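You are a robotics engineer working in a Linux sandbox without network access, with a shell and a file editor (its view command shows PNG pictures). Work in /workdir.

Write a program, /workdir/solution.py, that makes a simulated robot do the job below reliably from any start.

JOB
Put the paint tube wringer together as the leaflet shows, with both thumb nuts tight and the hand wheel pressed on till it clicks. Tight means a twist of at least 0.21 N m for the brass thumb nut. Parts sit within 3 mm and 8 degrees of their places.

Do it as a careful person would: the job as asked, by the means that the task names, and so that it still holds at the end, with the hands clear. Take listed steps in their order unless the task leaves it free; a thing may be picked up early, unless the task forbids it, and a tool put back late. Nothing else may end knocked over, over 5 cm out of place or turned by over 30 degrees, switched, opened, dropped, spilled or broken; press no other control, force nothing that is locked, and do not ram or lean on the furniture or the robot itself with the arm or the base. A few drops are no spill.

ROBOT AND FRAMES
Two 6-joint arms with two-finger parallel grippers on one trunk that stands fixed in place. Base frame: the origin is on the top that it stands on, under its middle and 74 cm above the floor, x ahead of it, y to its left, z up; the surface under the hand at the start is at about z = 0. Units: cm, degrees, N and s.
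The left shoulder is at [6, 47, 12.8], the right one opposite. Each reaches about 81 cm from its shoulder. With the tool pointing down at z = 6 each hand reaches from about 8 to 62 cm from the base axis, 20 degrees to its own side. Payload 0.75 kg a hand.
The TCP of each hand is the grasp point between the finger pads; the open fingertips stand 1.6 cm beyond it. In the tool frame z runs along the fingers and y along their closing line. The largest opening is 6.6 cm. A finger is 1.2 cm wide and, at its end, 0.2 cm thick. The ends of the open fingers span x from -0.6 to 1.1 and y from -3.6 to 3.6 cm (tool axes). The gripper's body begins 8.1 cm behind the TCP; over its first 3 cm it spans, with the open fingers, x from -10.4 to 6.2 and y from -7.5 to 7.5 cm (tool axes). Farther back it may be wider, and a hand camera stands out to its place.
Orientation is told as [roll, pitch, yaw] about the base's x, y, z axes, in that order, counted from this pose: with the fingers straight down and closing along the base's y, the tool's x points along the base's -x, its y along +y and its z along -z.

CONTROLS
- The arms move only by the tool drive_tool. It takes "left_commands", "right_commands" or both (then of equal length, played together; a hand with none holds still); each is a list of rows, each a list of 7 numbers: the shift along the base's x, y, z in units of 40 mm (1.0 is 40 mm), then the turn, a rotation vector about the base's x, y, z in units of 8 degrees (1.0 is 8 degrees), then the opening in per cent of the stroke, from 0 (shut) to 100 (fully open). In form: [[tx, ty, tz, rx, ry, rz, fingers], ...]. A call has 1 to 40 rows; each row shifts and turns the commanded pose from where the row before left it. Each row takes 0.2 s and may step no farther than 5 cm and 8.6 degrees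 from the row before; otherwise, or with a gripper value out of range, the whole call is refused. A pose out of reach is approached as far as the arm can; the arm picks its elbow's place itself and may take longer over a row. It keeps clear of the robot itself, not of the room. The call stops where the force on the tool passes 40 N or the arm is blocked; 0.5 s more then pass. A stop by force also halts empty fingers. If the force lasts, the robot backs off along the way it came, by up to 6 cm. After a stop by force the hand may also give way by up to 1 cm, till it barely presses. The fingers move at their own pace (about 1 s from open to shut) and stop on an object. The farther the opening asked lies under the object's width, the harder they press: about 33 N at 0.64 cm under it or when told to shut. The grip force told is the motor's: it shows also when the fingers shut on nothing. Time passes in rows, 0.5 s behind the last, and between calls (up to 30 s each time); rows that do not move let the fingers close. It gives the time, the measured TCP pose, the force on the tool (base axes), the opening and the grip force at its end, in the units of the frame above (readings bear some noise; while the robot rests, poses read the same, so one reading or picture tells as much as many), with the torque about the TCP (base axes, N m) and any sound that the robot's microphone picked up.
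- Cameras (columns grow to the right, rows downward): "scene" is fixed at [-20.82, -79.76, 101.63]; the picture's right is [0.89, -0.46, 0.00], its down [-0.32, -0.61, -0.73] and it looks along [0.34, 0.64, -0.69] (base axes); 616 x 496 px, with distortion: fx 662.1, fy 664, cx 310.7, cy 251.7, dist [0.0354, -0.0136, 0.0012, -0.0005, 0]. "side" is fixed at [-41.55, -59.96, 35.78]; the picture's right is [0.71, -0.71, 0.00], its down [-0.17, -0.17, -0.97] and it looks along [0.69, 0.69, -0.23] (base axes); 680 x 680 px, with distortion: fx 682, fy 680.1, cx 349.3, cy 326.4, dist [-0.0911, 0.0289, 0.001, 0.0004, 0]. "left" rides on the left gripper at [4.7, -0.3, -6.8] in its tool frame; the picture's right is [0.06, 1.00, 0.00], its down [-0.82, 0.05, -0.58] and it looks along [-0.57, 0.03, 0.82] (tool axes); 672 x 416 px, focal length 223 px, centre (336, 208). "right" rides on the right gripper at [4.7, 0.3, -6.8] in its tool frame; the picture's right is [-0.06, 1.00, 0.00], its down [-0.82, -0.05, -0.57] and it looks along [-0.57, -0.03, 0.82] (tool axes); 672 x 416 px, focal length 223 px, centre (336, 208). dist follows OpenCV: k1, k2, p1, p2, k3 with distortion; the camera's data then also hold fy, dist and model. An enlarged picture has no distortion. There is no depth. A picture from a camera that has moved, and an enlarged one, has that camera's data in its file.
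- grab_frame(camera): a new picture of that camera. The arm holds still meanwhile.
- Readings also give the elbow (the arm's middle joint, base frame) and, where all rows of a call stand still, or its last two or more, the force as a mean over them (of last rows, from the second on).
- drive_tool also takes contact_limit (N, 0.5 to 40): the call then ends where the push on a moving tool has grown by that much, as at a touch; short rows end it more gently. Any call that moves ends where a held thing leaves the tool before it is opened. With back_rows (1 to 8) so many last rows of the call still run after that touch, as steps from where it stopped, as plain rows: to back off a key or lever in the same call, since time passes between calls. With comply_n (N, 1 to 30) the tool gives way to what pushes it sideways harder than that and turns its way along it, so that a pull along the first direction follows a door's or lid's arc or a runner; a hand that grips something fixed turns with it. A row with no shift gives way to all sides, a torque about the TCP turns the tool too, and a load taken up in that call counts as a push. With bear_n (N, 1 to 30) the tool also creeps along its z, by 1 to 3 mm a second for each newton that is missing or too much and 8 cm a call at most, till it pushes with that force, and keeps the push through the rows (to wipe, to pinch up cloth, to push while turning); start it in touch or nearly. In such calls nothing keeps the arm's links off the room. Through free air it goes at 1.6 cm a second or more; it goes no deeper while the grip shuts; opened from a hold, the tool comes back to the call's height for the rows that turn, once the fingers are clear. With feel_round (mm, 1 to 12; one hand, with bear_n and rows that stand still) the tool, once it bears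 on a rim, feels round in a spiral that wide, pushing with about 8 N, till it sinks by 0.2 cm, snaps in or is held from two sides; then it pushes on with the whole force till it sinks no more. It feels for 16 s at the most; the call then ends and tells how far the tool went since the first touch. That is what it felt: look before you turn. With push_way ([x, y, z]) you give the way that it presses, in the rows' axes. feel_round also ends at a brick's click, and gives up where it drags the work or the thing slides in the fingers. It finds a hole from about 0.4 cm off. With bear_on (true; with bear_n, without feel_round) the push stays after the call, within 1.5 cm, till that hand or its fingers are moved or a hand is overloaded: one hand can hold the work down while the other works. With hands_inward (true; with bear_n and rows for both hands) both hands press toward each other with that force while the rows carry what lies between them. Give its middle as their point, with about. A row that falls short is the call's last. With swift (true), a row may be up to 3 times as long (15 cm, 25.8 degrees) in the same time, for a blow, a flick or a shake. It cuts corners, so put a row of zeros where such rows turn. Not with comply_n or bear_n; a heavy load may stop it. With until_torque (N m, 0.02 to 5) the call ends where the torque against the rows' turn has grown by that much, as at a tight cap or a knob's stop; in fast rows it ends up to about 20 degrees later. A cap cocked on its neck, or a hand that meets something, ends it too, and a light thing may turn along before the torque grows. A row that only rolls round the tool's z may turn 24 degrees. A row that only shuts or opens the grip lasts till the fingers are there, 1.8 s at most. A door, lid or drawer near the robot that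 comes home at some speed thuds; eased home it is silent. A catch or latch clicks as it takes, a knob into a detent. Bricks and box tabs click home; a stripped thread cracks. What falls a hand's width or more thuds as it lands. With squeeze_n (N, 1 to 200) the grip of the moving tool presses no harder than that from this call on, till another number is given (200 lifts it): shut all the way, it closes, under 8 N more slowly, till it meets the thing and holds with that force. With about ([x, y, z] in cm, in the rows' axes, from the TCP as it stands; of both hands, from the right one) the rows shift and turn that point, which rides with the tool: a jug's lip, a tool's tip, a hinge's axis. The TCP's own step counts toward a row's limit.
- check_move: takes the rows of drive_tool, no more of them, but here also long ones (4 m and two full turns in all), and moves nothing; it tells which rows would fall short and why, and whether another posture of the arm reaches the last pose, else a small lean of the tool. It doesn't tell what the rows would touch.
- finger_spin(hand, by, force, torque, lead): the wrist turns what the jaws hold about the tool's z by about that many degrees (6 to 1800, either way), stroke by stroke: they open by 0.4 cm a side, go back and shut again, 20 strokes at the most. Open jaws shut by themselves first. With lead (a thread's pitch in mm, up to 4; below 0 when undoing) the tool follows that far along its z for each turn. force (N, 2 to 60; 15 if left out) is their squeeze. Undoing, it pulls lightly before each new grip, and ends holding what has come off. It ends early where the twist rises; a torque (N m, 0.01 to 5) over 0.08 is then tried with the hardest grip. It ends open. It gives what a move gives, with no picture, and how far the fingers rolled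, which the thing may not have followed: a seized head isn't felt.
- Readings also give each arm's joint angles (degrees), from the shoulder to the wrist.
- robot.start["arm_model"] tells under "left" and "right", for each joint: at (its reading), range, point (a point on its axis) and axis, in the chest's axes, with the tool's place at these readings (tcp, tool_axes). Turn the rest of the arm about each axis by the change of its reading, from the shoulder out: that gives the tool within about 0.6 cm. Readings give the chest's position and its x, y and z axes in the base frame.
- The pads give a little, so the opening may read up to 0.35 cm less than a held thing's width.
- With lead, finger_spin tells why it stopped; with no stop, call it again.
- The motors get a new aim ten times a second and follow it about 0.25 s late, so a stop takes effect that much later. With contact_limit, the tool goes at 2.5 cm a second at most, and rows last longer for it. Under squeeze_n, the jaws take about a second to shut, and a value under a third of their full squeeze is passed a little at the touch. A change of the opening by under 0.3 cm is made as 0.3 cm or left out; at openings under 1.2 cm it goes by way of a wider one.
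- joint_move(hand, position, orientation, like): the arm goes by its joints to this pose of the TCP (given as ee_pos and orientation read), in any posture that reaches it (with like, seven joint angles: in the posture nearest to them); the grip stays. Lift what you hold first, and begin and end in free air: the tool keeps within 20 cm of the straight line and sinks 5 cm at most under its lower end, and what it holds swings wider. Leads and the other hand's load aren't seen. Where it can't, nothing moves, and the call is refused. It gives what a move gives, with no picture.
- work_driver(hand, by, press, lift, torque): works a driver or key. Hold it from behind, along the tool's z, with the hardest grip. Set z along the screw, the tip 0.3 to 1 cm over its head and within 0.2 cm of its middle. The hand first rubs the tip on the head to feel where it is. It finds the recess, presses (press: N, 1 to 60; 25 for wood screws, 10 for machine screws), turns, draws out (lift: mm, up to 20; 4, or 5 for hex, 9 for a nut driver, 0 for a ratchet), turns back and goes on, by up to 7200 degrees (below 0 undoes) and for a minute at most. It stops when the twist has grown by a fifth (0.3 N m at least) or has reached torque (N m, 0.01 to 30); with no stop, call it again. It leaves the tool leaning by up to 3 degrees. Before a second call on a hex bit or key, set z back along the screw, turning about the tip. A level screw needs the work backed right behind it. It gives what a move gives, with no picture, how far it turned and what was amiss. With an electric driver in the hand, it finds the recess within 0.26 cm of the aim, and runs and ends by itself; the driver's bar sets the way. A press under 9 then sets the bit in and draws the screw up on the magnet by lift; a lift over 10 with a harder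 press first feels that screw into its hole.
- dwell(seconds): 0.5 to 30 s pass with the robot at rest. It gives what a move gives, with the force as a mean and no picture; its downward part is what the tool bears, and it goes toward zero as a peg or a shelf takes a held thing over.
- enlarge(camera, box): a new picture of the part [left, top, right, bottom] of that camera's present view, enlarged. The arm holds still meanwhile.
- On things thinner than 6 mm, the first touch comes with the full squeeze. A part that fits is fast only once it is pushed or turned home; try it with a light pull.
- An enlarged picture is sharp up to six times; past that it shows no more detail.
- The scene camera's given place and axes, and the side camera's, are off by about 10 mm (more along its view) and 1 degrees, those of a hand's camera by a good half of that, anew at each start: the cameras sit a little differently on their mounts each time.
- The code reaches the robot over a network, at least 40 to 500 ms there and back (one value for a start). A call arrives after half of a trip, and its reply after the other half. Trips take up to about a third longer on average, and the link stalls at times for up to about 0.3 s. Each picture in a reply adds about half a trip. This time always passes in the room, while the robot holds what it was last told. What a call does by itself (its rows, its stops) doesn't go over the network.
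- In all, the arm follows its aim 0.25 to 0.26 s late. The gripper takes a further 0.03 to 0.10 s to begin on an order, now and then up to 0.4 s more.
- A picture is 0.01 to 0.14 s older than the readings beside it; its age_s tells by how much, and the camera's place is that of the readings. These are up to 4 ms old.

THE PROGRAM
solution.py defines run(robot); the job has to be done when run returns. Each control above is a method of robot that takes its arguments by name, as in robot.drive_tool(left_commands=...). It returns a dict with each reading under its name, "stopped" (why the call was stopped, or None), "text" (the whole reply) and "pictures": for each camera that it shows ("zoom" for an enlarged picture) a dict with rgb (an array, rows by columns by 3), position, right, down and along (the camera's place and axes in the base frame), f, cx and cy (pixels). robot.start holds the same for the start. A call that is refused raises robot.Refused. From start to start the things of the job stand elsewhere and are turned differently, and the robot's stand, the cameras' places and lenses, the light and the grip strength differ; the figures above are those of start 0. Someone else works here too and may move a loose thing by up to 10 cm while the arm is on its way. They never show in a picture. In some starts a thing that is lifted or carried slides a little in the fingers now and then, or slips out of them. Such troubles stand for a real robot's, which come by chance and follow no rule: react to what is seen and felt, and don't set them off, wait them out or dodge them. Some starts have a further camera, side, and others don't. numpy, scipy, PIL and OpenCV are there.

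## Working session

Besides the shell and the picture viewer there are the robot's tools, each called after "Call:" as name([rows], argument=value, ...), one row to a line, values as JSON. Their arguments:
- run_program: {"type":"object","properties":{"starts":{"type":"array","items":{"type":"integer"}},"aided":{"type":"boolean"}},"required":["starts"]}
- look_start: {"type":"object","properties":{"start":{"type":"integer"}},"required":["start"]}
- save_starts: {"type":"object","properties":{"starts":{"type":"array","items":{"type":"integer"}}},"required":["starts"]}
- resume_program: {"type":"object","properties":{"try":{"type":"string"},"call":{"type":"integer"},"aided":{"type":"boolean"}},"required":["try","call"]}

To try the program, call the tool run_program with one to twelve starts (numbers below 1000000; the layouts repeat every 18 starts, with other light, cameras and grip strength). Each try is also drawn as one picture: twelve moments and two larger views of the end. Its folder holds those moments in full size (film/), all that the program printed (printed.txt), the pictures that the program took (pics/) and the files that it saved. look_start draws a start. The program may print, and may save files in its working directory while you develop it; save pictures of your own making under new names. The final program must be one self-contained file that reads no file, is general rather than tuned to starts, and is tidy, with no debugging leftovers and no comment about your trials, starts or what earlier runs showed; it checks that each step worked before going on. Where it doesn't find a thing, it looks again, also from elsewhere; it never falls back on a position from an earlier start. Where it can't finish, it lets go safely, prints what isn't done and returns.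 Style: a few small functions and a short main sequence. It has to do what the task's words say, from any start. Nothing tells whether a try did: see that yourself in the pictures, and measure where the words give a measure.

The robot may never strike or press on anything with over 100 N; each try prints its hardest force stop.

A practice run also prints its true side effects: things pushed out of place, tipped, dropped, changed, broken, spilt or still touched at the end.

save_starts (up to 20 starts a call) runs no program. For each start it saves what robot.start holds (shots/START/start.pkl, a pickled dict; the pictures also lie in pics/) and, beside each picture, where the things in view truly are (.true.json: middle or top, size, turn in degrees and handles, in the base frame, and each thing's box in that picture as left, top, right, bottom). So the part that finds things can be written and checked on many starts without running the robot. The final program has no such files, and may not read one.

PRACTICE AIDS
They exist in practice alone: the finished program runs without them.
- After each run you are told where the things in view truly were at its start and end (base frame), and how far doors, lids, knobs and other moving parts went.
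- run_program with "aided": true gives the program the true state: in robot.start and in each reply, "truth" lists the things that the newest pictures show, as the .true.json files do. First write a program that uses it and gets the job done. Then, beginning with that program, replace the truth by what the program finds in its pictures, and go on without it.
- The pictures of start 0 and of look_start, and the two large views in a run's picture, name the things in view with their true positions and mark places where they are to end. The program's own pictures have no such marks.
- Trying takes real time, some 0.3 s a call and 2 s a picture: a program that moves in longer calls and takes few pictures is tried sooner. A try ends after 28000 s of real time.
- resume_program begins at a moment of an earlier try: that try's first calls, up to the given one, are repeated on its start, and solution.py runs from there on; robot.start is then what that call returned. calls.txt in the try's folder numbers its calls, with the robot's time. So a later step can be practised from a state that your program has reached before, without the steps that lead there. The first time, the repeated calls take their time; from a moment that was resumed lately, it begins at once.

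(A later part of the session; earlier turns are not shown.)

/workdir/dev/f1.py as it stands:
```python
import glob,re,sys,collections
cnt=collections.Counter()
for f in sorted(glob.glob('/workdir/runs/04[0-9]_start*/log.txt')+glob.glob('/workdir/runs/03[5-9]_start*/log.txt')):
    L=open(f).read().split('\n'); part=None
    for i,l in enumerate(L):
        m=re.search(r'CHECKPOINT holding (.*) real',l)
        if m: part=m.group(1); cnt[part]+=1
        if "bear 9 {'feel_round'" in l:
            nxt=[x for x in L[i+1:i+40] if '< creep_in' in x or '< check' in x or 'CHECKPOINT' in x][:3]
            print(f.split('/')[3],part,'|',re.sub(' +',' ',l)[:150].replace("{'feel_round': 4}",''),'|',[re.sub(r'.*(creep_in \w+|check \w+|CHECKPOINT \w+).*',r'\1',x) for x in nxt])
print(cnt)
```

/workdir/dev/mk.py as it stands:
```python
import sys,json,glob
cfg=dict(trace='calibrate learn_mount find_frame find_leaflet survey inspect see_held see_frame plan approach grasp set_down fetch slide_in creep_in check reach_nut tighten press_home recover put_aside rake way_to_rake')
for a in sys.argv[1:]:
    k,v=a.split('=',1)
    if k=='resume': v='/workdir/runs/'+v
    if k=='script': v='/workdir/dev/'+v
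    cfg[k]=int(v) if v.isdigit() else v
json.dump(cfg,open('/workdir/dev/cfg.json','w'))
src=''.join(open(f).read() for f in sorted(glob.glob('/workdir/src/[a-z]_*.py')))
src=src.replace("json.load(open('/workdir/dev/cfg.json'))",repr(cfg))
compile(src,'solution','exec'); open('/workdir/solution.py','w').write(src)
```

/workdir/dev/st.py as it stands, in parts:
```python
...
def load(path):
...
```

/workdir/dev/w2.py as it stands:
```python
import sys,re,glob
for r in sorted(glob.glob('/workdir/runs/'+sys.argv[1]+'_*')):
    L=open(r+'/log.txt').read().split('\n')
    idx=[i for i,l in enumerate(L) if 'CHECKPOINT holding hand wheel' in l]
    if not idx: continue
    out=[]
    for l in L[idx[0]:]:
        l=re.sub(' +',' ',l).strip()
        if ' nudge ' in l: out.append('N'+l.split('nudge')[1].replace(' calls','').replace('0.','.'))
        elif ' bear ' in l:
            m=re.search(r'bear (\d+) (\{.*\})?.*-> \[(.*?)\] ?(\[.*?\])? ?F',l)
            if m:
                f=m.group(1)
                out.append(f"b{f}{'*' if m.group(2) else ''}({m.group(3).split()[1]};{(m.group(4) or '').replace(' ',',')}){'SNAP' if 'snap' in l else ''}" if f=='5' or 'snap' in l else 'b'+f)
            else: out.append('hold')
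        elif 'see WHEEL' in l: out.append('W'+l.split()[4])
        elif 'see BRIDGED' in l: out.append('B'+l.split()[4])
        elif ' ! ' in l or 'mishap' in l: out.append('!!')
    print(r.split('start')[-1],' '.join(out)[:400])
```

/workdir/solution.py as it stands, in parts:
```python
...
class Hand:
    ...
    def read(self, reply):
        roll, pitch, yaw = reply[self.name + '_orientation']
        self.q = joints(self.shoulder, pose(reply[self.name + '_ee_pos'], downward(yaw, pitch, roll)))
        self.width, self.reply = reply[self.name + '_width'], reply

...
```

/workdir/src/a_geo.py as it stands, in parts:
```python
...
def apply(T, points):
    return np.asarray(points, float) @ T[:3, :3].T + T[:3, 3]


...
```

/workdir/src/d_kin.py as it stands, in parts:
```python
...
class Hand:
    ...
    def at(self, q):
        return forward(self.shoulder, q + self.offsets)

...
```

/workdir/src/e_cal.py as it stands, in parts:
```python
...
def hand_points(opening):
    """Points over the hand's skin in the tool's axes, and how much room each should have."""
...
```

View /workdir/start0/pics/000_side.png

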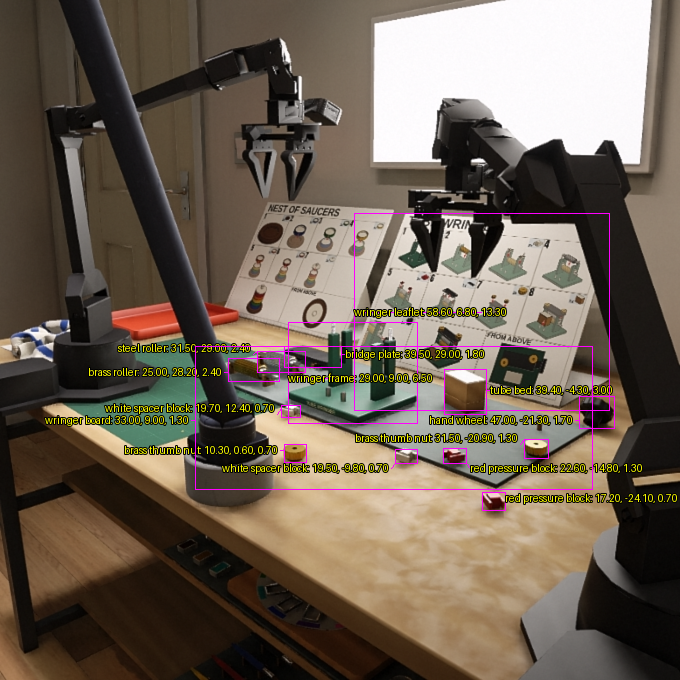

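```bash
cd /workdir/dev && cat > p1.py <<'E'
from st import *
import glob
res=[]
for f in sorted(glob.glob('/workdir/runs/04[457]_start*/data.pkl')):
    D,_=pickle.load(open(f,'rb')); d0=f[:-8]
    cks=sorted(glob.glob(d0+'ck_*.pkl'))
    if not cks: continue
    b=load(cks[0][14:])
    for d in D:
        h=b.hands[d['hand']]; w=(99,None)
        for q in d['aims']:
            P=apply(h.at(q),hand_points(4.0)[0]); r=np.hypot(*P[:,:2].T); i=r.argmin()
            if r[i]<w[0]: w=(r[i],P[i],hand_points(4.0)[0][i],h.at(q)[:3,3])
        if w[0]<3.6: res.append((round(w[0],1),f[14:-9],d['call'],d['hand'],w[1].round(1),w[2].round(1),w[3].round(1),'end miss',np.linalg.norm((h.at(d['aims'][-1])-h.at(d['q']))[:3,3]).round(1)))
for r in sorted(res,key=lambda r:r[0])[:25]: print(*r)
E
python3 p1.py
```

```text
0.2 045_start84 132 left [ 0.2  0.2 28.2] [-11.    2.6 -12.3] [10.7  8.8 18.5] end miss 0.6
0.3 044_start59 331 left [ 0.   0.3 31.2] [-11.    2.6 -13.7] [ 9.9  7.7 18.5] end miss 0.6
0.3 044_start66 266 left [-0.1 -0.3 38.5] [  3.5  -3.5 -23. ] [11.7 -3.6 18.3] end miss 3.3
0.3 044_start66 350 left [ 0.2  0.3 34.9] [-2.5 -4.8 -4.4] [ 5.2 -0.7 30.1] end miss 10.2
0.3 044_start66 351 left [ 0.2  0.3 35. ] [-2.5 -4.8 -4.4] [ 5.2 -0.7 30.1] end miss 10.2
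0.3 044_start66 352 left [ 0.1  0.2 35. ] [-2.5 -4.8 -4.4] [ 5.1 -0.8 30.2] end miss 10.2
0.3 044_start70 115 right [-0.2  0.2 25.4] [-11.    0.9  -9.6] [11.4 -5.4 18.5] end miss 0.4
0.4 044_start66 347 left [ 0.3  0.3 34.9] [-2.5 -4.8 -4.4] [ 5.3 -0.7 30.1] end miss 10.3
0.4 044_start66 348 left [ 0.3  0.3 34.9] [-2.5 -4.8 -4.4] [ 5.3 -0.7 30.1] end miss 10.3
0.4 044_start66 349 left [ 0.2  0.3 34.9] [-2.5 -4.8 -4.4] [ 5.2 -0.7 30.1] end miss 10.3
0.5 044_start66 344 left [ 0.4  0.3 34.9] [-2.5 -4.8 -4.4] [ 5.4 -0.6 30. ] end miss 10.3
0.5 044_start66 345 left [ 0.4  0.3 34.9] [-2.5 -4.8 -4.4] [ 5.4 -0.6 30. ] end miss 10.3
0.5 044_start66 346 left [ 0.3  0.3 34.9] [-2.5 -4.8 -4.4] [ 5.4 -0.6 30.1] end miss 10.3
0.6 044_start66 306 left [ 0.6  0.  36.9] [  3.5   3.5 -20. ] [  7.1 -11.7  21.3] end miss 1.0
0.6 044_start66 343 left [ 0.4  0.3 34.8] [-2.5 -4.8 -4.4] [ 5.5 -0.6 30. ] end miss 10.3
1.5 045_start85 208 right [ 1.1 -1.  28.7] [  1.3   7.5 -10.3] [ 8.2 -3.8 18.4] end miss 0.2
1.5 045_start87 217 right [ 1.2  0.8 26. ] [ 2.6  7.5 -7.6] [ 9.1 -0.1 18.4] end miss 0.2
1.8 044_start66 286 left [-1.4 -1.1 38.1] [  3.5   3.5 -23. ] [  6.3 -14.7  20.5] end miss 5.1
1.8 045_start74 201 right [ 1.8  0.3 28.6] [  2.6   7.5 -10.3] [ 9.7  0.4 18.4] end miss 0.1
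1.8 047_start92 162 right [ 1.8  0.3 26. ] [ 2.6  7.5 -7.6] [ 9.7  0.5 18.4] end miss 0.1
1.9 044_start66 283 left [-1.4 -1.2 32.9] [  3.5   3.5 -23. ] [  6.3 -14.7  15.2] end miss 1.7
1.9 047_start116 170 right [ 1.8  0.3 26. ] [ 2.6  7.5 -7.6] [ 9.7 -0.2 18.4] end miss 0.3
2.0 044_start66 303 left [-1.8 -0.9 32.8] [  3.5   3.5 -23. ] [  5.9 -14.6  15.3] end miss 1.8
2.3 045_start88 155 right [ 1.9  1.3 25.9] [ 2.6  7.5 -7.6] [ 9.8 -0.1 18.4] end miss 0.3
2.4 044_start66 300 left [-1.5 -1.9 26.5] [  3.5   3.5 -23. ] [  6.3 -15.1   8.6] end miss 9.8
```

```bash
cd /workdir && cp -r src src_048 && cat src/[a-y]_*.py > /tmp/final.py && (python3 -m pyflakes /tmp/final.py || python3 - <<'E'
import ast,builtins
t=ast.parse(open('/tmp/final.py').read())
defined=set(dir(builtins))
for n in ast.walk(t):
    if isinstance(n,(ast.FunctionDef,ast.ClassDef)): defined.add(n.name)
    if isinstance(n,ast.Name) and isinstance(n.ctx,ast.Store): defined.add(n.id)
    if isinstance(n,ast.arg): defined.add(n.arg)
    if isinstance(n,ast.alias): defined.add(n.asname or n.name)
    if isinstance(n,ast.ExceptHandler) and n.name: defined.add(n.name)
used={n.id for n in ast.walk(t) if isinstance(n,ast.Name) and isinstance(n.ctx,ast.Load)}
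print('undefined',used-defined); print('unused',defined-used-set(dir(builtins))-{n.attr for n in ast.walk(t) if isinstance(n,ast.Attribute)})
E
); python3 dev/mk.py real=5000 && grep -c "" solution.py
```

```text
undefined set()
unused {'__init__', '_', 'run', 'ray'}
1728
python3.13: No module named pyflakes
```

Call:
run_program(starts=[123,124,125,126,127,128,129,130,131,134,135,140])

```text
start 123: the program ran to its end; ended at 1469 s after 613 calls; force stops 0; side effects: none; picture: runs/048_start123/film.png
truly, at the start (base frame, cm): brass roller middle [20.0, 23.2, 2.4], turned -55.0 degrees; steel roller middle [26.5, 24.0, 2.4], turned -57.0 degrees; white spacer block middle [12.5, -4.3, 0.7], turned 79.0 degrees; red pressure block middle [16.3, -18.4, 1.3], turned 149.0 degrees; white spacer block middle [39.8, -26.1, 1.3], turned -65.0 degrees; red pressure block middle [6.5, -22.3, 0.7], turned 173.0 degrees; bridge plate middle [34.5, 24.0, 1.8], turned -90.0 degrees; tube bed middle [37.0, -11.4, 3.0], turned -90.0 degrees; brass thumb nut middle [28.1, -11.3, 1.3], turned -110.0 degrees; brass thumb nut middle [29.9, -34.0, 0.7], turned 74.0 degrees; hand wheel middle [32.8, -19.1, 2.1], turned 33.0 degrees; wringer frame middle [24.0, 4.0, 6.5], turned -90.0 degrees; wringer board middle [28.0, 4.0, 1.3], turned -90.0 degrees; wringer leaflet middle [55.0, 6.1, 13.3], turned -86.0 degrees
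truly, at the end (base frame, cm): brass roller middle [26.3, 4.6, 5.8], turned -173.0 degrees; steel roller middle [26.1, 5.4, 8.4], turned 6.0 degrees; white spacer block middle [26.6, 1.0, 7.1], turned 95.0 degrees; red pressure block middle [26.6, 1.0, 9.7], turned 95.0 degrees; white spacer block middle [25.7, 9.9, 7.1], turned -85.0 degrees; red pressure block middle [25.7, 9.9, 9.7], turned 95.0 degrees; bridge plate middle [26.3, 5.5, 10.9], turned -85.0 degrees; tube bed middle [20.9, 4.8, 4.4], turned -85.0 degrees; brass thumb nut middle [28.1, 1.1, 12.0], turned -142.0 degrees; brass thumb nut middle [24.3, 9.7, 12.0], turned 109.0 degrees; hand wheel middle [26.9, -1.8, 5.8], turned 5.0 degrees; wringer frame middle [24.2, 5.2, 6.5], turned -85.0 degrees; wringer board middle [28.0, 4.2, 1.3], turned -90.0 degrees; saucer leaflet middle [57.9, 51.5, 13.3], turned -90.0 degrees; wringer leaflet middle [55.0, 6.1, 13.3], turned -86.0 degrees
The wringer is put together.

start 124: the program ran to its end; ended at 1377 s after 525 calls; force stops 0; side effects: none; picture: runs/048_start124/film.png
truly, at the start (base frame, cm): brass roller middle [20.0, 23.2, 2.4], turned -55.0 degrees; steel roller middle [26.5, 24.0, 2.4], turned -56.0 degrees; white spacer block middle [13.2, 2.5, 0.7], turned -118.0 degrees; red pressure block middle [27.0, -25.1, 1.3], turned -161.0 degrees; white spacer block middle [22.5, -14.8, 1.3], turned 21.0 degrees; red pressure block middle [8.7, -25.6, 0.7], turned -114.0 degrees; bridge plate middle [34.5, 24.0, 1.8], turned -90.0 degrees; tube bed middle [36.7, 1.4, 3.0], turned 52.0 degrees; brass thumb nut middle [14.9, -10.6, 0.8], turned -2.0 degrees; brass thumb nut middle [28.5, -19.3, 1.3], turned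 62.0 degrees; hand wheel middle [39.2, -24.5, 2.1], turned 62.0 degrees; wringer leaflet middle [54.8, -5.8, 13.3], turned -93.0 degrees; wringer frame middle [24.0, 4.0, 6.5], turned -90.0 degrees; wringer board middle [28.0, 4.0, 1.3], turned -90.0 degrees
truly, at the end (base frame, cm): brass roller middle [26.1, 4.0, 5.8], turned -3.0 degrees; steel roller middle [26.1, 4.8, 8.4], turned 2.0 degrees; white spacer block middle [26.2, 0.3, 7.1], turned 92.0 degrees; red pressure block middle [26.2, 0.3, 9.7], turned -88.0 degrees; white spacer block middle [25.8, 9.4, 7.1], turned 92.0 degrees; bridge plate middle [26.1, 4.8, 10.9], turned -88.0 degrees; tube bed middle [20.7, 4.5, 4.4], turned 92.0 degrees; brass thumb nut middle [24.3, 9.2, 12.0], turned -45.0 degrees; brass thumb nut middle [27.7, 0.3, 12.0], turned 28.0 degrees; hand wheel middle [26.4, -2.5, 5.8], turned 3.0 degrees; wringer frame middle [24.0, 4.7, 6.5], turned -88.0 degrees; wringer board middle [28.0, 4.2, 1.3], turned -90.0 degrees; saucer leaflet middle [57.9, 51.5, 13.3], turned -90.0 degrees; wringer leaflet middle [54.8, -5.8, 13.3], turned -93.0 degrees
The wringer is put together.

start 125: the program ran to its end; ended at 1169 s after 524 calls; force stops 0; side effects: none; picture: runs/048_start125/film.png
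truly, at the start (base frame, cm): brass roller middle [25.0, 28.2, 2.4], turned -56.0 degrees; steel roller middle [31.5, 29.0, 2.4], turned -57.0 degrees; white spacer block middle [20.5, -4.6, 1.1], turned -109.0 degrees; red pressure block middle [27.2, -26.6, 0.7], turned 21.0 degrees; white spacer block middle [21.3, -9.3, 1.3], turned -76.0 degrees; red pressure block middle [17.0, -25.6, 0.7], turned -13.0 degrees; bridge plate middle [39.5, 29.0, 1.8], turned -90.0 degrees; tube bed middle [41.6, 13.9, 3.0], turned 97.0 degrees; brass thumb nut middle [13.1, 4.3, 0.7], turned 32.0 degrees; brass thumb nut middle [16.9, -15.5, 0.7], turned 172.0 degrees; hand wheel middle [42.3, -16.8, 2.1], turned -46.0 degrees; wringer frame middle [29.0, 9.0, 6.5], turned -90.0 degrees; wringer board middle [33.0, 9.0, 1.3], turned -90.0 degrees; wringer leaflet middle [60.0, 4.7, 13.3], turned -91.0 degrees
truly, at the end (base frame, cm): brass roller middle [30.9, 9.0, 5.8], turned 2.0 degrees; steel roller middle [30.8, 9.8, 8.4], turned 3.0 degrees; white spacer block middle [30.6, 14.4, 7.1], turned -88.0 degrees; red pressure block middle [31.0, 5.3, 9.7], turned 93.0 degrees; white spacer block middle [31.0, 5.3, 7.1], turned -88.0 degrees; red pressure block middle [30.6, 14.3, 9.7], turned 92.0 degrees; bridge plate middle [30.8, 9.7, 10.9], turned -88.0 degrees; tube bed middle [25.4, 9.5, 4.4], turned -88.0 degrees; brass thumb nut middle [32.5, 5.4, 12.0], turned -1.0 degrees; brass thumb nut middle [29.1, 14.2, 12.0], turned 92.0 degrees; hand wheel middle [31.1, 2.6, 5.8], turned 2.0 degrees; wringer frame middle [28.8, 9.7, 6.5], turned -88.0 degrees; wringer board middle [32.9, 9.1, 1.3], turned -90.0 degrees
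The wringer is put together.

start 126: the program ran to its end; ended at 1371 s after 545 calls; force stops 0; side effects: none; picture: runs/048_start126/film.png
truly, at the start (base frame, cm): brass roller middle [25.0, 28.2, 2.4], turned -54.0 degrees; steel roller middle [31.5, 29.0, 2.4], turned -55.0 degrees; white spacer block middle [19.7, 12.4, 0.7], turned 11.0 degrees; red pressure block middle [22.6, -14.8, 1.3], turned -112.0 degrees; white spacer block middle [19.5, -9.8, 0.7], turned -176.0 degrees; red pressure block middle [17.2, -24.1, 0.7], turned 146.0 degrees; bridge plate middle [39.5, 29.0, 1.8], turned -90.0 degrees; tube bed middle [39.4, -4.3, 3.0], turned -109.0 degrees; brass thumb nut middle [10.3, 0.6, 0.7], turned -158.0 degrees; brass thumb nut middle [31.5, -20.9, 1.3], turned 115.0 degrees; hand wheel middle [47.0, -21.3, 1.7], turned 150.0 degrees; wringer frame middle [29.0, 9.0, 6.5], turned -90.0 degrees; wringer board middle [33.0, 9.0, 1.3], turned -90.0 degrees; wringer leaflet middle [58.6, 6.8, 13.3], turned -88.0 degrees
truly, at the end (base frame, cm): brass roller middle [30.3, 10.0, 5.8], turned -1.0 degrees; steel roller middle [30.3, 10.8, 8.4], turned 0.0 degrees; white spacer block middle [30.3, 6.3, 7.1], turned 89.0 degrees; red pressure block middle [30.2, 6.3, 9.7], turned -90.0 degrees; white spacer block middle [30.3, 15.4, 7.1], turned -90.0 degrees; red pressure block middle [30.3, 15.3, 9.7], turned -90.0 degrees; bridge plate middle [30.4, 10.7, 10.9], turned -90.0 degrees; tube bed middle [25.0, 10.8, 4.4], turned -91.0 degrees; brass thumb nut middle [31.8, 6.3, 12.0], turned 112.0 degrees; brass thumb nut middle [28.8, 15.3, 12.0], turned 121.0 degrees; hand wheel middle [30.3, 3.5, 5.8],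 turned 0.0 degrees; wringer frame middle [28.3, 10.8, 6.5], turned -90.0 degrees; wringer board middle [32.9, 9.2, 1.3], turned -90.0 degrees
The wringer is put together.

start 127: the program ran to its end; ended at 1231 s after 523 calls; force stops 0; side effects: none; picture: runs/048_start127/film.png
truly, at the start (base frame, cm): brass roller middle [25.0, 28.2, 2.4], turned -54.0 degrees; steel roller middle [31.5, 29.0, 2.4], turned -56.0 degrees; white spacer block middle [17.0, 3.4, 0.7], turned -153.0 degrees; red pressure block middle [10.0, -13.7, 0.7], turned 137.0 degrees; white spacer block middle [20.1, -9.5, 0.8], turned -100.0 degrees; red pressure block middle [11.5, -23.8, 0.7], turned -179.0 degrees; bridge plate middle [39.5, 29.0, 1.8], turned -90.0 degrees; tube bed middle [41.1, -6.0, 3.0], turned -70.0 degrees; brass thumb nut middle [12.6, 3.7, 0.7], turned 175.0 degrees; brass thumb nut middle [31.8, -20.8, 1.3], turned -15.0 degrees; hand wheel middle [37.3, -17.9, 2.1], turned -2.0 degrees; wringer frame middle [29.0, 9.0, 6.5], turned -90.0 degrees; wringer board middle [33.0, 9.0, 1.3], turned -90.0 degrees; wringer leaflet middle [57.9, -1.2, 13.3], turned -88.0 degrees
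truly, at the end (base frame, cm): brass roller middle [31.0, 8.9, 5.8], turned -177.0 degrees; steel roller middle [30.9, 9.7, 8.4], turned 3.0 degrees; white spacer block middle [31.1, 5.2, 7.1], turned -87.0 degrees; red pressure block middle [31.1, 5.2, 9.7], turned -87.0 degrees; white spacer block middle [30.7, 14.2, 7.1], turned -87.0 degrees; red pressure block middle [30.7, 14.2, 9.7], turned -87.0 degrees; bridge plate middle [30.8, 9.7, 10.9], turned -87.0 degrees; tube bed middle [25.6, 9.4, 4.4], turned 92.0 degrees; brass thumb nut middle [32.6, 5.2, 12.0], turned 161.0 degrees; brass thumb nut middle [29.2, 14.1, 12.0], turned 1.0 degrees; hand wheel middle [31.3, 2.4, 5.8], turned 3.0 degrees; wringer frame middle [28.9, 9.6, 6.5], turned -87.0 degrees; wringer board middle [32.9, 9.1, 1.3], turned -90.0 degrees
thumb nut: it left the fingers
The wringer is put together.

start 128: the program ran to its end; ended at 1298 s after 578 calls; force stops 0; side effects: none; picture: runs/048_start128/film.png
truly, at the start (base frame, cm): brass roller middle [20.0, 23.2, 2.4], turned -56.0 degrees; steel roller middle [26.5, 24.0, 2.4], turned -58.0 degrees; white spacer block middle [28.2, -10.9, 1.3], turned 5.0 degrees; red pressure block middle [22.3, -33.0, 0.7], turned -173.0 degrees; white spacer block middle [24.3, 15.7, 1.3], turned 107.0 degrees; red pressure block middle [7.1, -23.2, 0.7], turned -146.0 degrees; bridge plate middle [34.5, 24.0, 1.8], turned -90.0 degrees; tube bed middle [37.8, 11.4, 3.0], turned -95.0 degrees; brass thumb nut middle [6.7, -8.0, 0.7], turned -59.0 degrees; brass thumb nut middle [25.7, -28.1, 0.8], turned -71.0 degrees; hand wheel middle [36.2, -20.3, 2.1], turned -85.0 degrees; wringer leaflet middle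 [54.3, 2.3, 13.3], turned -84.0 degrees; wringer frame middle [24.0, 4.0, 6.5], turned -90.0 degrees; wringer board middle [28.0, 4.0, 1.3], turned -90.0 degrees
truly, at the end (base frame, cm): brass roller middle [26.2, 4.1, 5.8], turned -176.0 degrees; steel roller middle [26.1, 4.9, 8.4], turned 4.0 degrees; white spacer block middle [25.8, 9.5, 7.1], turned 94.0 degrees; red pressure block middle [25.8, 9.4, 9.7], turned -86.0 degrees; white spacer block middle [26.4, 0.4, 7.1], turned -86.0 degrees; red pressure block middle [26.4, 0.4, 9.7], turned 94.0 degrees; bridge plate middle [26.1, 4.8, 10.9], turned -86.0 degrees; tube bed middle [20.8, 4.5, 4.4], turned -85.0 degrees; brass thumb nut middle [27.9, 0.5, 12.0], turned -33.0 degrees; brass thumb nut middle [24.3, 9.3, 12.0], turned -127.0 degrees; hand wheel middle [26.7, -2.3, 5.8], turned 5.0 degrees; wringer frame middle [24.1, 4.8, 6.5], turned -86.0 degrees; wringer board middle [28.0, 4.1, 1.3], turned -90.0 degrees; saucer leaflet middle [57.9, 51.5, 13.3], turned -90.0 degrees
thumb nut: it does not show on its stud
The wringer is put together.

start 129: the program ran to its end; ended at 1506 s after 639 calls; force stops 1, the hardest at 40 N; side effects: none; picture: runs/048_start129/film.png
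truly, at the start (base frame, cm): brass roller middle [20.0, 23.2, 2.4], turned -56.0 degrees; steel roller middle [26.5, 24.0, 2.4], turned -57.0 degrees; white spacer block middle [15.0, 2.7, 0.8], turned -150.0 degrees; red pressure block middle [23.9, -23.6, 1.3], turned -50.0 degrees; white spacer block middle [25.6, -12.8, 1.3], turned 33.0 degrees; red pressure block middle [15.0, -29.8, 0.7], turned 52.0 degrees; bridge plate middle [34.5, 24.0, 1.8], turned -90.0 degrees; tube bed middle [34.9, 7.7, 3.0], turned 1.0 degrees; brass thumb nut middle [28.6, -6.4, 1.3], turned 81.0 degrees; brass thumb nut middle [1.8, -18.4, 0.7], turned -30.0 degrees; hand wheel middle [39.3, -24.6, 2.1], turned -102.0 degrees; wringer frame middle [24.0, 4.0, 6.5], turned -90.0 degrees; wringer board middle [28.0, 4.0, 1.3], turned -90.0 degrees; wringer leaflet middle [54.1, -1.0, 13.3], turned -92.0 degrees
truly, at the end (base frame, cm): brass roller middle [26.5, 3.9, 5.8], turned 6.0 degrees; steel roller middle [26.4, 4.7, 8.4], turned 5.0 degrees; white spacer block middle [26.8, 0.2, 7.1], turned -85.0 degrees; red pressure block middle [26.8, 0.2, 9.7], turned -84.0 degrees; white spacer block middle [26.0, 9.2, 7.1], turned 96.0 degrees; red pressure block middle [25.9, 9.2, 9.7], turned 95.0 degrees; bridge plate middle [26.3, 4.7, 10.9], turned -84.0 degrees; tube bed middle [21.0, 4.2, 4.4], turned 96.0 degrees; brass thumb nut middle [28.3, 0.3, 12.0], turned 48.0 degrees; brass thumb nut middle [24.4, 9.0, 12.0], turned 178.0 degrees; hand wheel middle [27.1, -2.6, 5.8], turned -174.0 degrees; wringer frame middle [24.4, 4.5, 6.5], turned -84.0 degrees; wringer board middle [28.0, 4.2, 1.3], turned -90.0 degrees; saucer leaflet middle [57.9, 51.5, 13.3], turned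 -90.0 degrees
bridge plate: it left the fingers
thumb nut: it left the fingers
thumb nut: the arm was stopped: stopped in row 3 (left hand): the force on the tool passed its limit at 40 N (the readings are from after the stop); the commanded pose is now the measured one
The wringer is put together.

start 130: the program ran to its end; ended at 1368 s after 547 calls; force stops 0; side effects: none; picture: runs/048_start130/film.png
truly, at the start (base frame, cm): brass roller middle [25.0, 28.2, 2.4], turned -55.0 degrees; steel roller middle [31.5, 29.0, 2.4], turned -56.0 degrees; white spacer block middle [13.1, 3.3, 0.7], turned -155.0 degrees; red pressure block middle [31.3, -11.9, 1.3], turned -102.0 degrees; white spacer block middle [20.5, -8.3, 1.1], turned 70.0 degrees; red pressure block middle [18.3, -21.0, 0.7], turned 179.0 degrees; bridge plate middle [39.5, 29.0, 1.8], turned -90.0 degrees; tube bed middle [42.1, 3.0, 3.0], turned 81.0 degrees; brass thumb nut middle [29.6, -2.0, 1.3], turned -119.0 degrees; brass thumb nut middle [13.9, -11.7, 0.7], turned 105.0 degrees; hand wheel middle [46.7, -23.1, 1.7], turned -113.0 degrees; wringer frame middle [29.0, 9.0, 6.5], turned -90.0 degrees; wringer board middle [33.0, 9.0, 1.3], turned -90.0 degrees; wringer leaflet middle [58.0, 11.2, 13.3], turned -92.0 degrees
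truly, at the end (base frame, cm): brass roller middle [30.8, 8.3, 5.8], turned 179.0 degrees; steel roller middle [30.8, 9.1, 8.4], turned 0.0 degrees; white spacer block middle [30.8, 4.6, 7.1], turned -91.0 degrees; red pressure block middle [30.7, 4.6, 9.7], turned -91.0 degrees; white spacer block middle [30.9, 13.6, 7.1], turned 89.0 degrees; red pressure block middle [30.9, 13.6, 9.7], turned -90.0 degrees; bridge plate middle [30.8, 9.2, 10.9], turned -91.0 degrees; tube bed middle [25.5, 9.1, 4.4], turned -91.0 degrees; brass thumb nut middle [32.3, 4.5, 12.0], turned -149.0 degrees; brass thumb nut middle [29.4, 13.6, 12.0], turned 31.0 degrees; hand wheel middle [30.8, 1.8, 5.8], turned 179.0 degrees; wringer frame middle [28.9, 9.1, 6.5], turned -91.0 degrees; wringer board middle [32.9, 9.1, 1.3], turned -90.0 degrees; wringer leaflet middle [58.0, 11.2, 13.3], turned -92.0 degrees
thumb nut: it has moved
The wringer is put together.

start 131: the program ran to its end; ended at 1397 s after 574 calls; force stops 0; side effects: none; picture: runs/048_start131/film.png
truly, at the start (base frame, cm): brass roller middle [20.0, 23.2, 2.4], turned -54.0 degrees; steel roller middle [26.5, 24.0, 2.4], turned -55.0 degrees; white spacer block middle [8.2, -4.0, 0.7], turned -133.0 degrees; red pressure block middle [23.1, -33.1, 0.7], turned 174.0 degrees; white spacer block middle [17.7, -13.2, 1.3], turned -35.0 degrees; red pressure block middle [16.5, -29.9, 0.7], turned -71.0 degrees; bridge plate middle [34.5, 24.0, 1.8], turned -90.0 degrees; tube bed middle [34.2, 3.3, 3.0], turned 75.0 degrees; brass thumb nut middle [23.1, -8.3, 1.3], turned -170.0 degrees; brass thumb nut middle [24.1, -26.5, 1.3], turned 169.0 degrees; hand wheel middle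 [39.0, -21.5, 2.1], turned -156.0 degrees; wringer frame middle [24.0, 4.0, 6.5], turned -90.0 degrees; wringer board middle [28.0, 4.0, 1.3], turned -90.0 degrees; wringer leaflet middle [54.9, 1.6, 13.3], turned -90.0 degrees
truly, at the end (base frame, cm): brass roller middle [25.4, 4.0, 5.8], turned 179.0 degrees; steel roller middle [25.3, 4.8, 8.4], turned -1.0 degrees; white spacer block middle [25.5, 9.3, 7.1], turned -92.0 degrees; red pressure block middle [25.5, 9.3, 9.7], turned -92.0 degrees; white spacer block middle [25.3, 0.3, 7.1], turned 89.0 degrees; red pressure block middle [25.2, 0.3, 9.7], turned -92.0 degrees; bridge plate middle [25.4, 4.8, 10.9], turned -91.0 degrees; tube bed middle [20.0, 4.9, 4.4], turned -90.0 degrees; brass thumb nut middle [26.8, 0.2, 12.0], turned 150.0 degrees; brass thumb nut middle [24.0, 9.3, 12.0], turned 178.0 degrees; hand wheel middle [25.2, -2.5, 5.8], turned 179.0 degrees; wringer frame middle [23.4, 4.8, 6.5], turned -92.0 degrees; wringer board middle [28.0, 4.1, 1.3], turned -90.0 degrees; saucer leaflet middle [57.9, 51.5, 13.3], turned -90.0 degrees
The wringer is put together.

start 134: the program ran to its end; ended at 1356 s after 597 calls; force stops 0; side effects: none; picture: runs/048_start134/film.png
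truly, at the start (base frame, cm): brass roller middle [20.0, 23.2, 2.4], turned -53.0 degrees; steel roller middle [26.5, 24.0, 2.4], turned -54.0 degrees; white spacer block middle [13.4, -9.0, 0.7], turned -179.0 degrees; red pressure block middle [25.6, -24.0, 1.3], turned 152.0 degrees; white spacer block middle [19.5, -13.7, 1.3], turned -90.0 degrees; red pressure block middle [9.6, -29.8, 0.7], turned -167.0 degrees; bridge plate middle [34.5, 24.0, 1.8], turned -90.0 degrees; tube bed middle [36.4, -15.6, 3.0], turned -147.0 degrees; brass thumb nut middle [18.1, -7.9, 1.3], turned 100.0 degrees; brass thumb nut middle [29.4, -18.4, 1.3], turned -79.0 degrees; hand wheel middle [36.7, -28.4, 1.7], turned 152.0 degrees; wringer leaflet middle [51.5, 4.0, 13.3], turned -90.0 degrees; wringer frame middle [24.0, 4.0, 6.5], turned -90.0 degrees; wringer board middle [28.0, 4.0, 1.3], turned -90.0 degrees
truly, at the end (base frame, cm): brass roller middle [26.3, 4.1, 5.8], turned -176.0 degrees; steel roller middle [26.3, 4.8, 8.4], turned -173.0 degrees; white spacer block middle [26.6, 0.3, 7.1], turned -86.0 degrees; red pressure block middle [26.0, 9.3, 9.7], turned 94.0 degrees; white spacer block middle [26.0, 9.4, 7.1], turned -86.0 degrees; red pressure block middle [26.5, 0.3, 9.7], turned 94.0 degrees; bridge plate middle [26.3, 4.8, 10.9], turned -86.0 degrees; tube bed middle [20.9, 4.5, 4.4], turned -87.0 degrees; brass thumb nut middle [28.0, 0.4, 12.0], turned 24.0 degrees; brass thumb nut middle [24.4, 9.2, 12.0], turned -151.0 degrees; hand wheel middle [26.8, -2.4, 5.8], turned -176.0 degrees; wringer frame middle [24.2, 4.7, 6.5], turned -86.0 degrees; wringer board middle [27.9, 4.1, 1.3], turned -90.0 degrees; saucer leaflet middle [57.9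, 51.5, 13.3], turned -90.0 degrees; wringer leaflet middle [51.5, 4.0, 13.3], turned -90.0 degrees
The wringer is put together.

start 135: the program ran to its end; ended at 1395 s after 536 calls; force stops 0; side effects: none; picture: runs/048_start135/film.png
truly, at the start (base frame, cm): brass roller middle [25.0, 28.2, 2.4], turned -53.0 degrees; steel roller middle [31.5, 29.0, 2.4], turned -54.0 degrees; white spacer block middle [16.8, -3.1, 0.7], turned -172.0 degrees; red pressure block middle [29.8, -23.5, 0.9], turned -99.0 degrees; white spacer block middle [30.2, -9.2, 1.3], turned -90.0 degrees; red pressure block middle [23.6, -21.5, 1.3], turned 42.0 degrees; bridge plate middle [39.5, 29.0, 1.8], turned -90.0 degrees; tube bed middle [38.1, -3.4, 3.0], turned -32.0 degrees; brass thumb nut middle [25.5, -3.2, 1.3], turned -46.0 degrees; brass thumb nut middle [34.6, -24.9, 0.7], turned -122.0 degrees; hand wheel middle [50.0, -23.3, 1.5], turned 155.0 degrees; wringer frame middle [29.0, 9.0, 6.5], turned -90.0 degrees; wringer board middle [33.0, 9.0, 1.3], turned -90.0 degrees; wringer leaflet middle [59.2, 3.9, 13.3], turned -94.0 degrees
truly, at the end (base frame, cm): brass roller middle [31.0, 9.1, 5.8], turned -177.0 degrees; steel roller middle [30.9, 9.9, 8.4], turned 6.0 degrees; white spacer block middle [30.7, 14.5, 7.1], turned -87.0 degrees; red pressure block middle [30.7, 14.4, 9.7], turned -86.0 degrees; white spacer block middle [31.2, 5.4, 7.1], turned 93.0 degrees; red pressure block middle [31.2, 5.4, 9.7], turned 93.0 degrees; bridge plate middle [30.9, 9.9, 10.9], turned -87.0 degrees; tube bed middle [25.6, 9.7, 4.4], turned -87.0 degrees; brass thumb nut middle [32.7, 5.5, 12.0], turned -68.0 degrees; brass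 thumb nut middle [29.2, 14.3, 12.0], turned -79.0 degrees; hand wheel middle [31.4, 2.6, 5.8], turned 3.0 degrees; wringer frame middle [28.9, 9.8, 6.5], turned -87.0 degrees; wringer board middle [32.9, 9.1, 1.3], turned -90.0 degrees
The wringer is put together.

start 140: the program ran to its end; ended at 1207 s after 517 calls; force stops 0; side effects: none; picture: runs/048_start140/film.png
truly, at the start (base frame, cm): brass roller middle [25.0, 28.2, 2.4], turned -54.0 degrees; steel roller middle [31.5, 29.0, 2.4], turned -55.0 degrees; white spacer block middle [29.8, -4.1, 1.3], turned -81.0 degrees; red pressure block middle [20.2, -11.9, 0.8], turned -13.0 degrees; white spacer block middle [32.3, -9.3, 1.3], turned -150.0 degrees; red pressure block middle [25.7, -25.4, 0.7], turned -103.0 degrees; bridge plate middle [39.5, 29.0, 1.8], turned -90.0 degrees; tube bed middle [40.2, 8.4, 3.0], turned -97.0 degrees; brass thumb nut middle [4.6, 7.2, 0.7], turned -103.0 degrees; brass thumb nut middle [29.7, -18.6, 1.3], turned 116.0 degrees; hand wheel middle [42.0, -24.7, 1.7], turned -156.0 degrees; wringer frame middle [29.0, 9.0, 6.5], turned -90.0 degrees; wringer board middle [33.0, 9.0, 1.3], turned -90.0 degrees; wringer leaflet middle [58.7, 1.1, 13.3], turned -84.0 degrees
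truly, at the end (base frame, cm): brass roller middle [31.0, 8.8, 5.8], turned -177.0 degrees; steel roller middle [30.9, 9.6, 8.4], turned 3.0 degrees; white spacer block middle [31.1, 5.1, 7.1], turned 92.0 degrees; red pressure block middle [31.1, 5.1, 9.7], turned 92.0 degrees; white spacer block middle [30.8, 14.2, 7.1], turned -88.0 degrees; red pressure block middle [30.8, 14.1, 9.7], turned -86.0 degrees; bridge plate middle [31.0, 9.7, 10.9], turned -88.0 degrees; tube bed middle [25.6, 9.3, 4.4], turned 93.0 degrees; brass thumb nut middle [32.7, 5.2, 12.0], turned -162.0 degrees; brass thumb nut middle [29.3, 14.1, 12.0], turned 57.0 degrees; hand wheel middle [31.3, 2.4, 5.8], turned -177.0 degrees; wringer frame middle [29.0, 9.5, 6.5], turned -88.0 degrees; wringer board middle [32.9, 9.1, 1.3], turned -90.0 degrees
red pressure block: it has moved
The wringer is put together.
```

```bash
cd /workdir; for d in runs/048_start*; do echo "$d $(grep -c "^.*HEARD drive" $d/log.txt) $(grep "HEARD drive\|HEARD enl\|HEARD joint" $d/log.txt | sed 's/  */ /g' | awk '{print $1,$5,$6,$7}' | tr '\n' ';') hold_down:$(grep -c bear_on $d/log.txt)"; done; python3 dev/w2.py 048 | cut -c1-250; cat dev/f1.py >/dev/null; sed -i "s#04\[0-9\]_start\*/log.txt')+glob.glob('/workdir/runs/03\[5-9\]_start\*/log.txt')#'+sys.argv[1]+'_start*/log.txt')#" dev/f1.py; python3 dev/f1.py 048 | cut -c1-250
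```

```text
runs/048_start123 1 603 snap  ; hold_down:2
runs/048_start124 1 515 snap  ; hold_down:2
runs/048_start125 1 515 snap  ; hold_down:0
runs/048_start126 1 536 snap  ; hold_down:0
runs/048_start127 1 514 snap  ; hold_down:0
runs/048_start128 2 286 thud  ;569 snap  ; hold_down:0
runs/048_start129 2 418 thud  ;630 snap  ; hold_down:0
runs/048_start130 1 538 snap  ; hold_down:0
runs/048_start131 1 565 snap  ; hold_down:0
runs/048_start134 1 588 snap  ; hold_down:0
runs/048_start135 1 527 snap  ; hold_down:0
runs/048_start140 1 508 snap  ; hold_down:0
123 W0.70 B0.68 W0.71 B0.66 N [-.2 -.02 .02] -> [-.01 -. .01] 3 b5(-0.25;[0.1,0.,0.2]) b14 b16 b18 hold b1
124 W0.69 B0.69 W0.69 B0.66 N [-. . .05] -> [-.03 -. -.01] 4 b5(-0.25;[,0.8,0.,-0.6]) b14 b16 b18 hold b1
125 W0.80 B0.72 W0.79 B0.74 N [.21 .01 .12] -> [-.02 -. -.01] 2 b5(-0.33;[,0.6,0.,-1.9]) b14(-0.18;[,0.3,0.,-1.5])SNAP b1
126 W0.83 B0.76 W0.82 B0.77 N [.16 .01 .27] -> [ .04 . -.06] 6 b5(-1.62;[0.2,0.,0.1]) b5(-1.6;[0.1,0.,0.1]) b9 b5(0.5;[-2.1,-0.1,-2.7]) b14(0.82;[-2.5,-0.1,-2.6])SNAP b1
127 W0.81 B0.70 W0.81 B0.71 N [-.04 -. .07] -> [-.02 -. .04] 1 b5(-0.13;[-1.1,-0.1,1.7]) b14(0.03;[-1.3,-0.1,1.7])SNAP b1
128 W0.84 B0.73 W0.85 B0.72 N [ .18 .01 -.01] -> [-.02 -. .03] 3 b5(-0.18;[-0.4,-0.,1.1]) b14(-0.04;[-0.5,-0.,1.1])SNAP b1
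129 W0.74 B0.71 W0.72 B0.71 N [.25 .02 .24] -> [-.02 -. -.03] 3 b5(-1.66;[,0.7,0.1,-0.5]) b5(-1.64;[,0.7,0.1,-0.4]) b9 b5(-0.27;[-1.9,-0.2,-0.1]) b14(0.16;[-2.3,-0.2,0.1])SNAP b1
130 W0.77 B0.69 W0.77 B0.69 N [-.33 . -.1 ] -> [-.03 . -.05] 3 b5(-0.27;[-2.,0.,3.7]) b14 b16(-0.14;[-2.2,0.,3.5])SNAP b1
131 W0.81 B0.70 W0.81 B0.67 N [.13 .01 .14] -> [ .02 -. -.06] 3 b5(-0.22;[,0.5,-0.,-1.,]) b14(-0.07;[,0.4,-0.,-1.1])SNAP b1
134 W0.84 B0.74 W0.84 B0.73 N [.11 .01 .04] -> [-.04 -. -.03] 4 b5(-0.33;[-0.,0.,0.3]) b14(-0.21;[-0.2,-0.,0.3])SNAP b1
135 W0.79 B0.77 W0.79 B0.72 N [.12 .01 .11] -> [.02 . .04] 2 b5(-0.09;[-0.8,-0.,1.,]) b14(0.07;[-0.9,-0.1,1.,])SNAP b1
140 W0.71 B0.69 W0.70 B0.69 N [.22 .01 .16] -> [-.01 -. .01] 2 b5(-0.29;[-0.5,-0.,1.1]) b14(-0.13;[-0.7,-0.,1.2])SNAP b1
048_start123 bridge plate |  266 801.3 bear 9  [0.08 0.04 1.74] [-1. 0.2 0.2] -> [ 0.15 -0.16 -0.07] [ 0.8 0.6 -0. ] F [-1.28, 2.09, 9.84] it sank and bears agai | ['creep_in True', 'check True', 'CHECKPOINT before']
048_start126 thumb nut |  287 830.4 bear 9  [-0.1 0.15 0.99] [-0.4 -0.9 0. ] -> [-0.08 -0.14 0.32] [-1.6 -1.4 0. ] F [1.39, -3.21, 11.45] it sank and bears ag | ['creep_in True', 'check True', 'CHECKPOINT on']
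048_start126 hand wheel |  534 1347.9 bear 9  [ 0.35 -1.6 0.19] [0.1 0. 0.1] -> [-0.83 0.39 0.3 ] [-1.6 -0.1 -2.7] F [-1.68, -16.47, 1.05] it sank and bears ag | ['creep_in True']
048_start128 thumb nut |  343 857.7 bear 9  [-0.09 -0.01 1.15] [-1. -0.2 -0. ] -> [0.09 0.18 0.56] [-2.9 -1.2 -0. ] F [3.45, -6.79, 11.69] it sank and bears a | ['creep_in True', 'check True', 'CHECKPOINT on']
048_start128 tube bed |  543 1225.0 bear 9  [ 0.05 -0.16 1.3 ] [-0.4 -0.4 -0.2] -> [ 0.37 0.03 -0.05] [ 0.3 0. -0. ] F [-1.26, -0.1, 10.36] it sank and bears | ['creep_in True', 'check True', 'CHECKPOINT before']
048_start129 steel roller |  157 520.0 bear 9  [-0. -0.34 1.26] [-1.7 0. -0.3] -> [ 0.05 -0.05 -0.06] [-0.5 0. -0.2] F [-1.41, 0.96, 8.46] it sank and bears agai | ['creep_in True', 'check True', 'CHECKPOINT before']
048_start129 thumb nut |  325 877.1 bear 9  [0.06 0.17 0.97] [-2.8 -0.2 0. ] -> [-0.01 -0.12 0.02] [-4.4 0.4 0. ] F [-0.16, -2.34, 12.13] it sank and bears ag | ['creep_in True', 'check True', 'CHECKPOINT on']
048_start129 hand wheel |  628 1485.7 bear 9  [ 0.53 -1.64 -0.04] [ 0.7 0.1 -0.4] -> [ 0.48 -0.47 0.49] [-1.2 -0.1 -0.4] F [-2.51, -15.5, 0.52] it sank and bea | ['creep_in True']
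048_start135 tube bed |  502 1321.1 bear 9  [ 0.26 -0.27 1.2 ] [-1. -1.2 -0.2] -> [ 0.14 0.01 -0.19] [-1.6 -0.8 -0.3] F [-0.32, -2.8, 10.68] it sank and bear | ['creep_in True', 'check True', 'CHECKPOINT before']
Counter({'thumb nut': 29, 'white spacer block': 24, 'red pressure block': 24, 'brass roller': 12, 'steel roller': 12, 'bridge plate': 12, 'tube bed': 12, 'hand wheel': 12})
```

```bash
cd /workdir && grep -n "mishap" runs/048_start129/log.txt runs/048_start128/log.txt runs/048_start127/log.txt runs/048_start130/log.txt runs/048_start140/log.txt | cut -c1-150
```

```text
runs/048_start129/log.txt:559: 247  700.9 CHECKPOINT mishap bridge plate real 2126 cpu 322
runs/048_start129/log.txt:892: 418 1038.2 CHECKPOINT mishap thumb nut real 2740 cpu 378
runs/048_start129/log.txt:970: 454 1139.1 CHECKPOINT mishap thumb nut real 2917 cpu 414
runs/048_start128/log.txt:670: 290  728.3 CHECKPOINT mishap thumb nut real 2134 cpu 306
runs/048_start127/log.txt:702: 325  807.2 CHECKPOINT mishap thumb nut real 2162 cpu 276
runs/048_start130/log.txt:536: 228  681.2 CHECKPOINT mishap thumb nut real 1954 cpu 271
runs/048_start140/log.txt:391: 167  506.0 CHECKPOINT mishap red pressure block real 1700 cpu 247
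```

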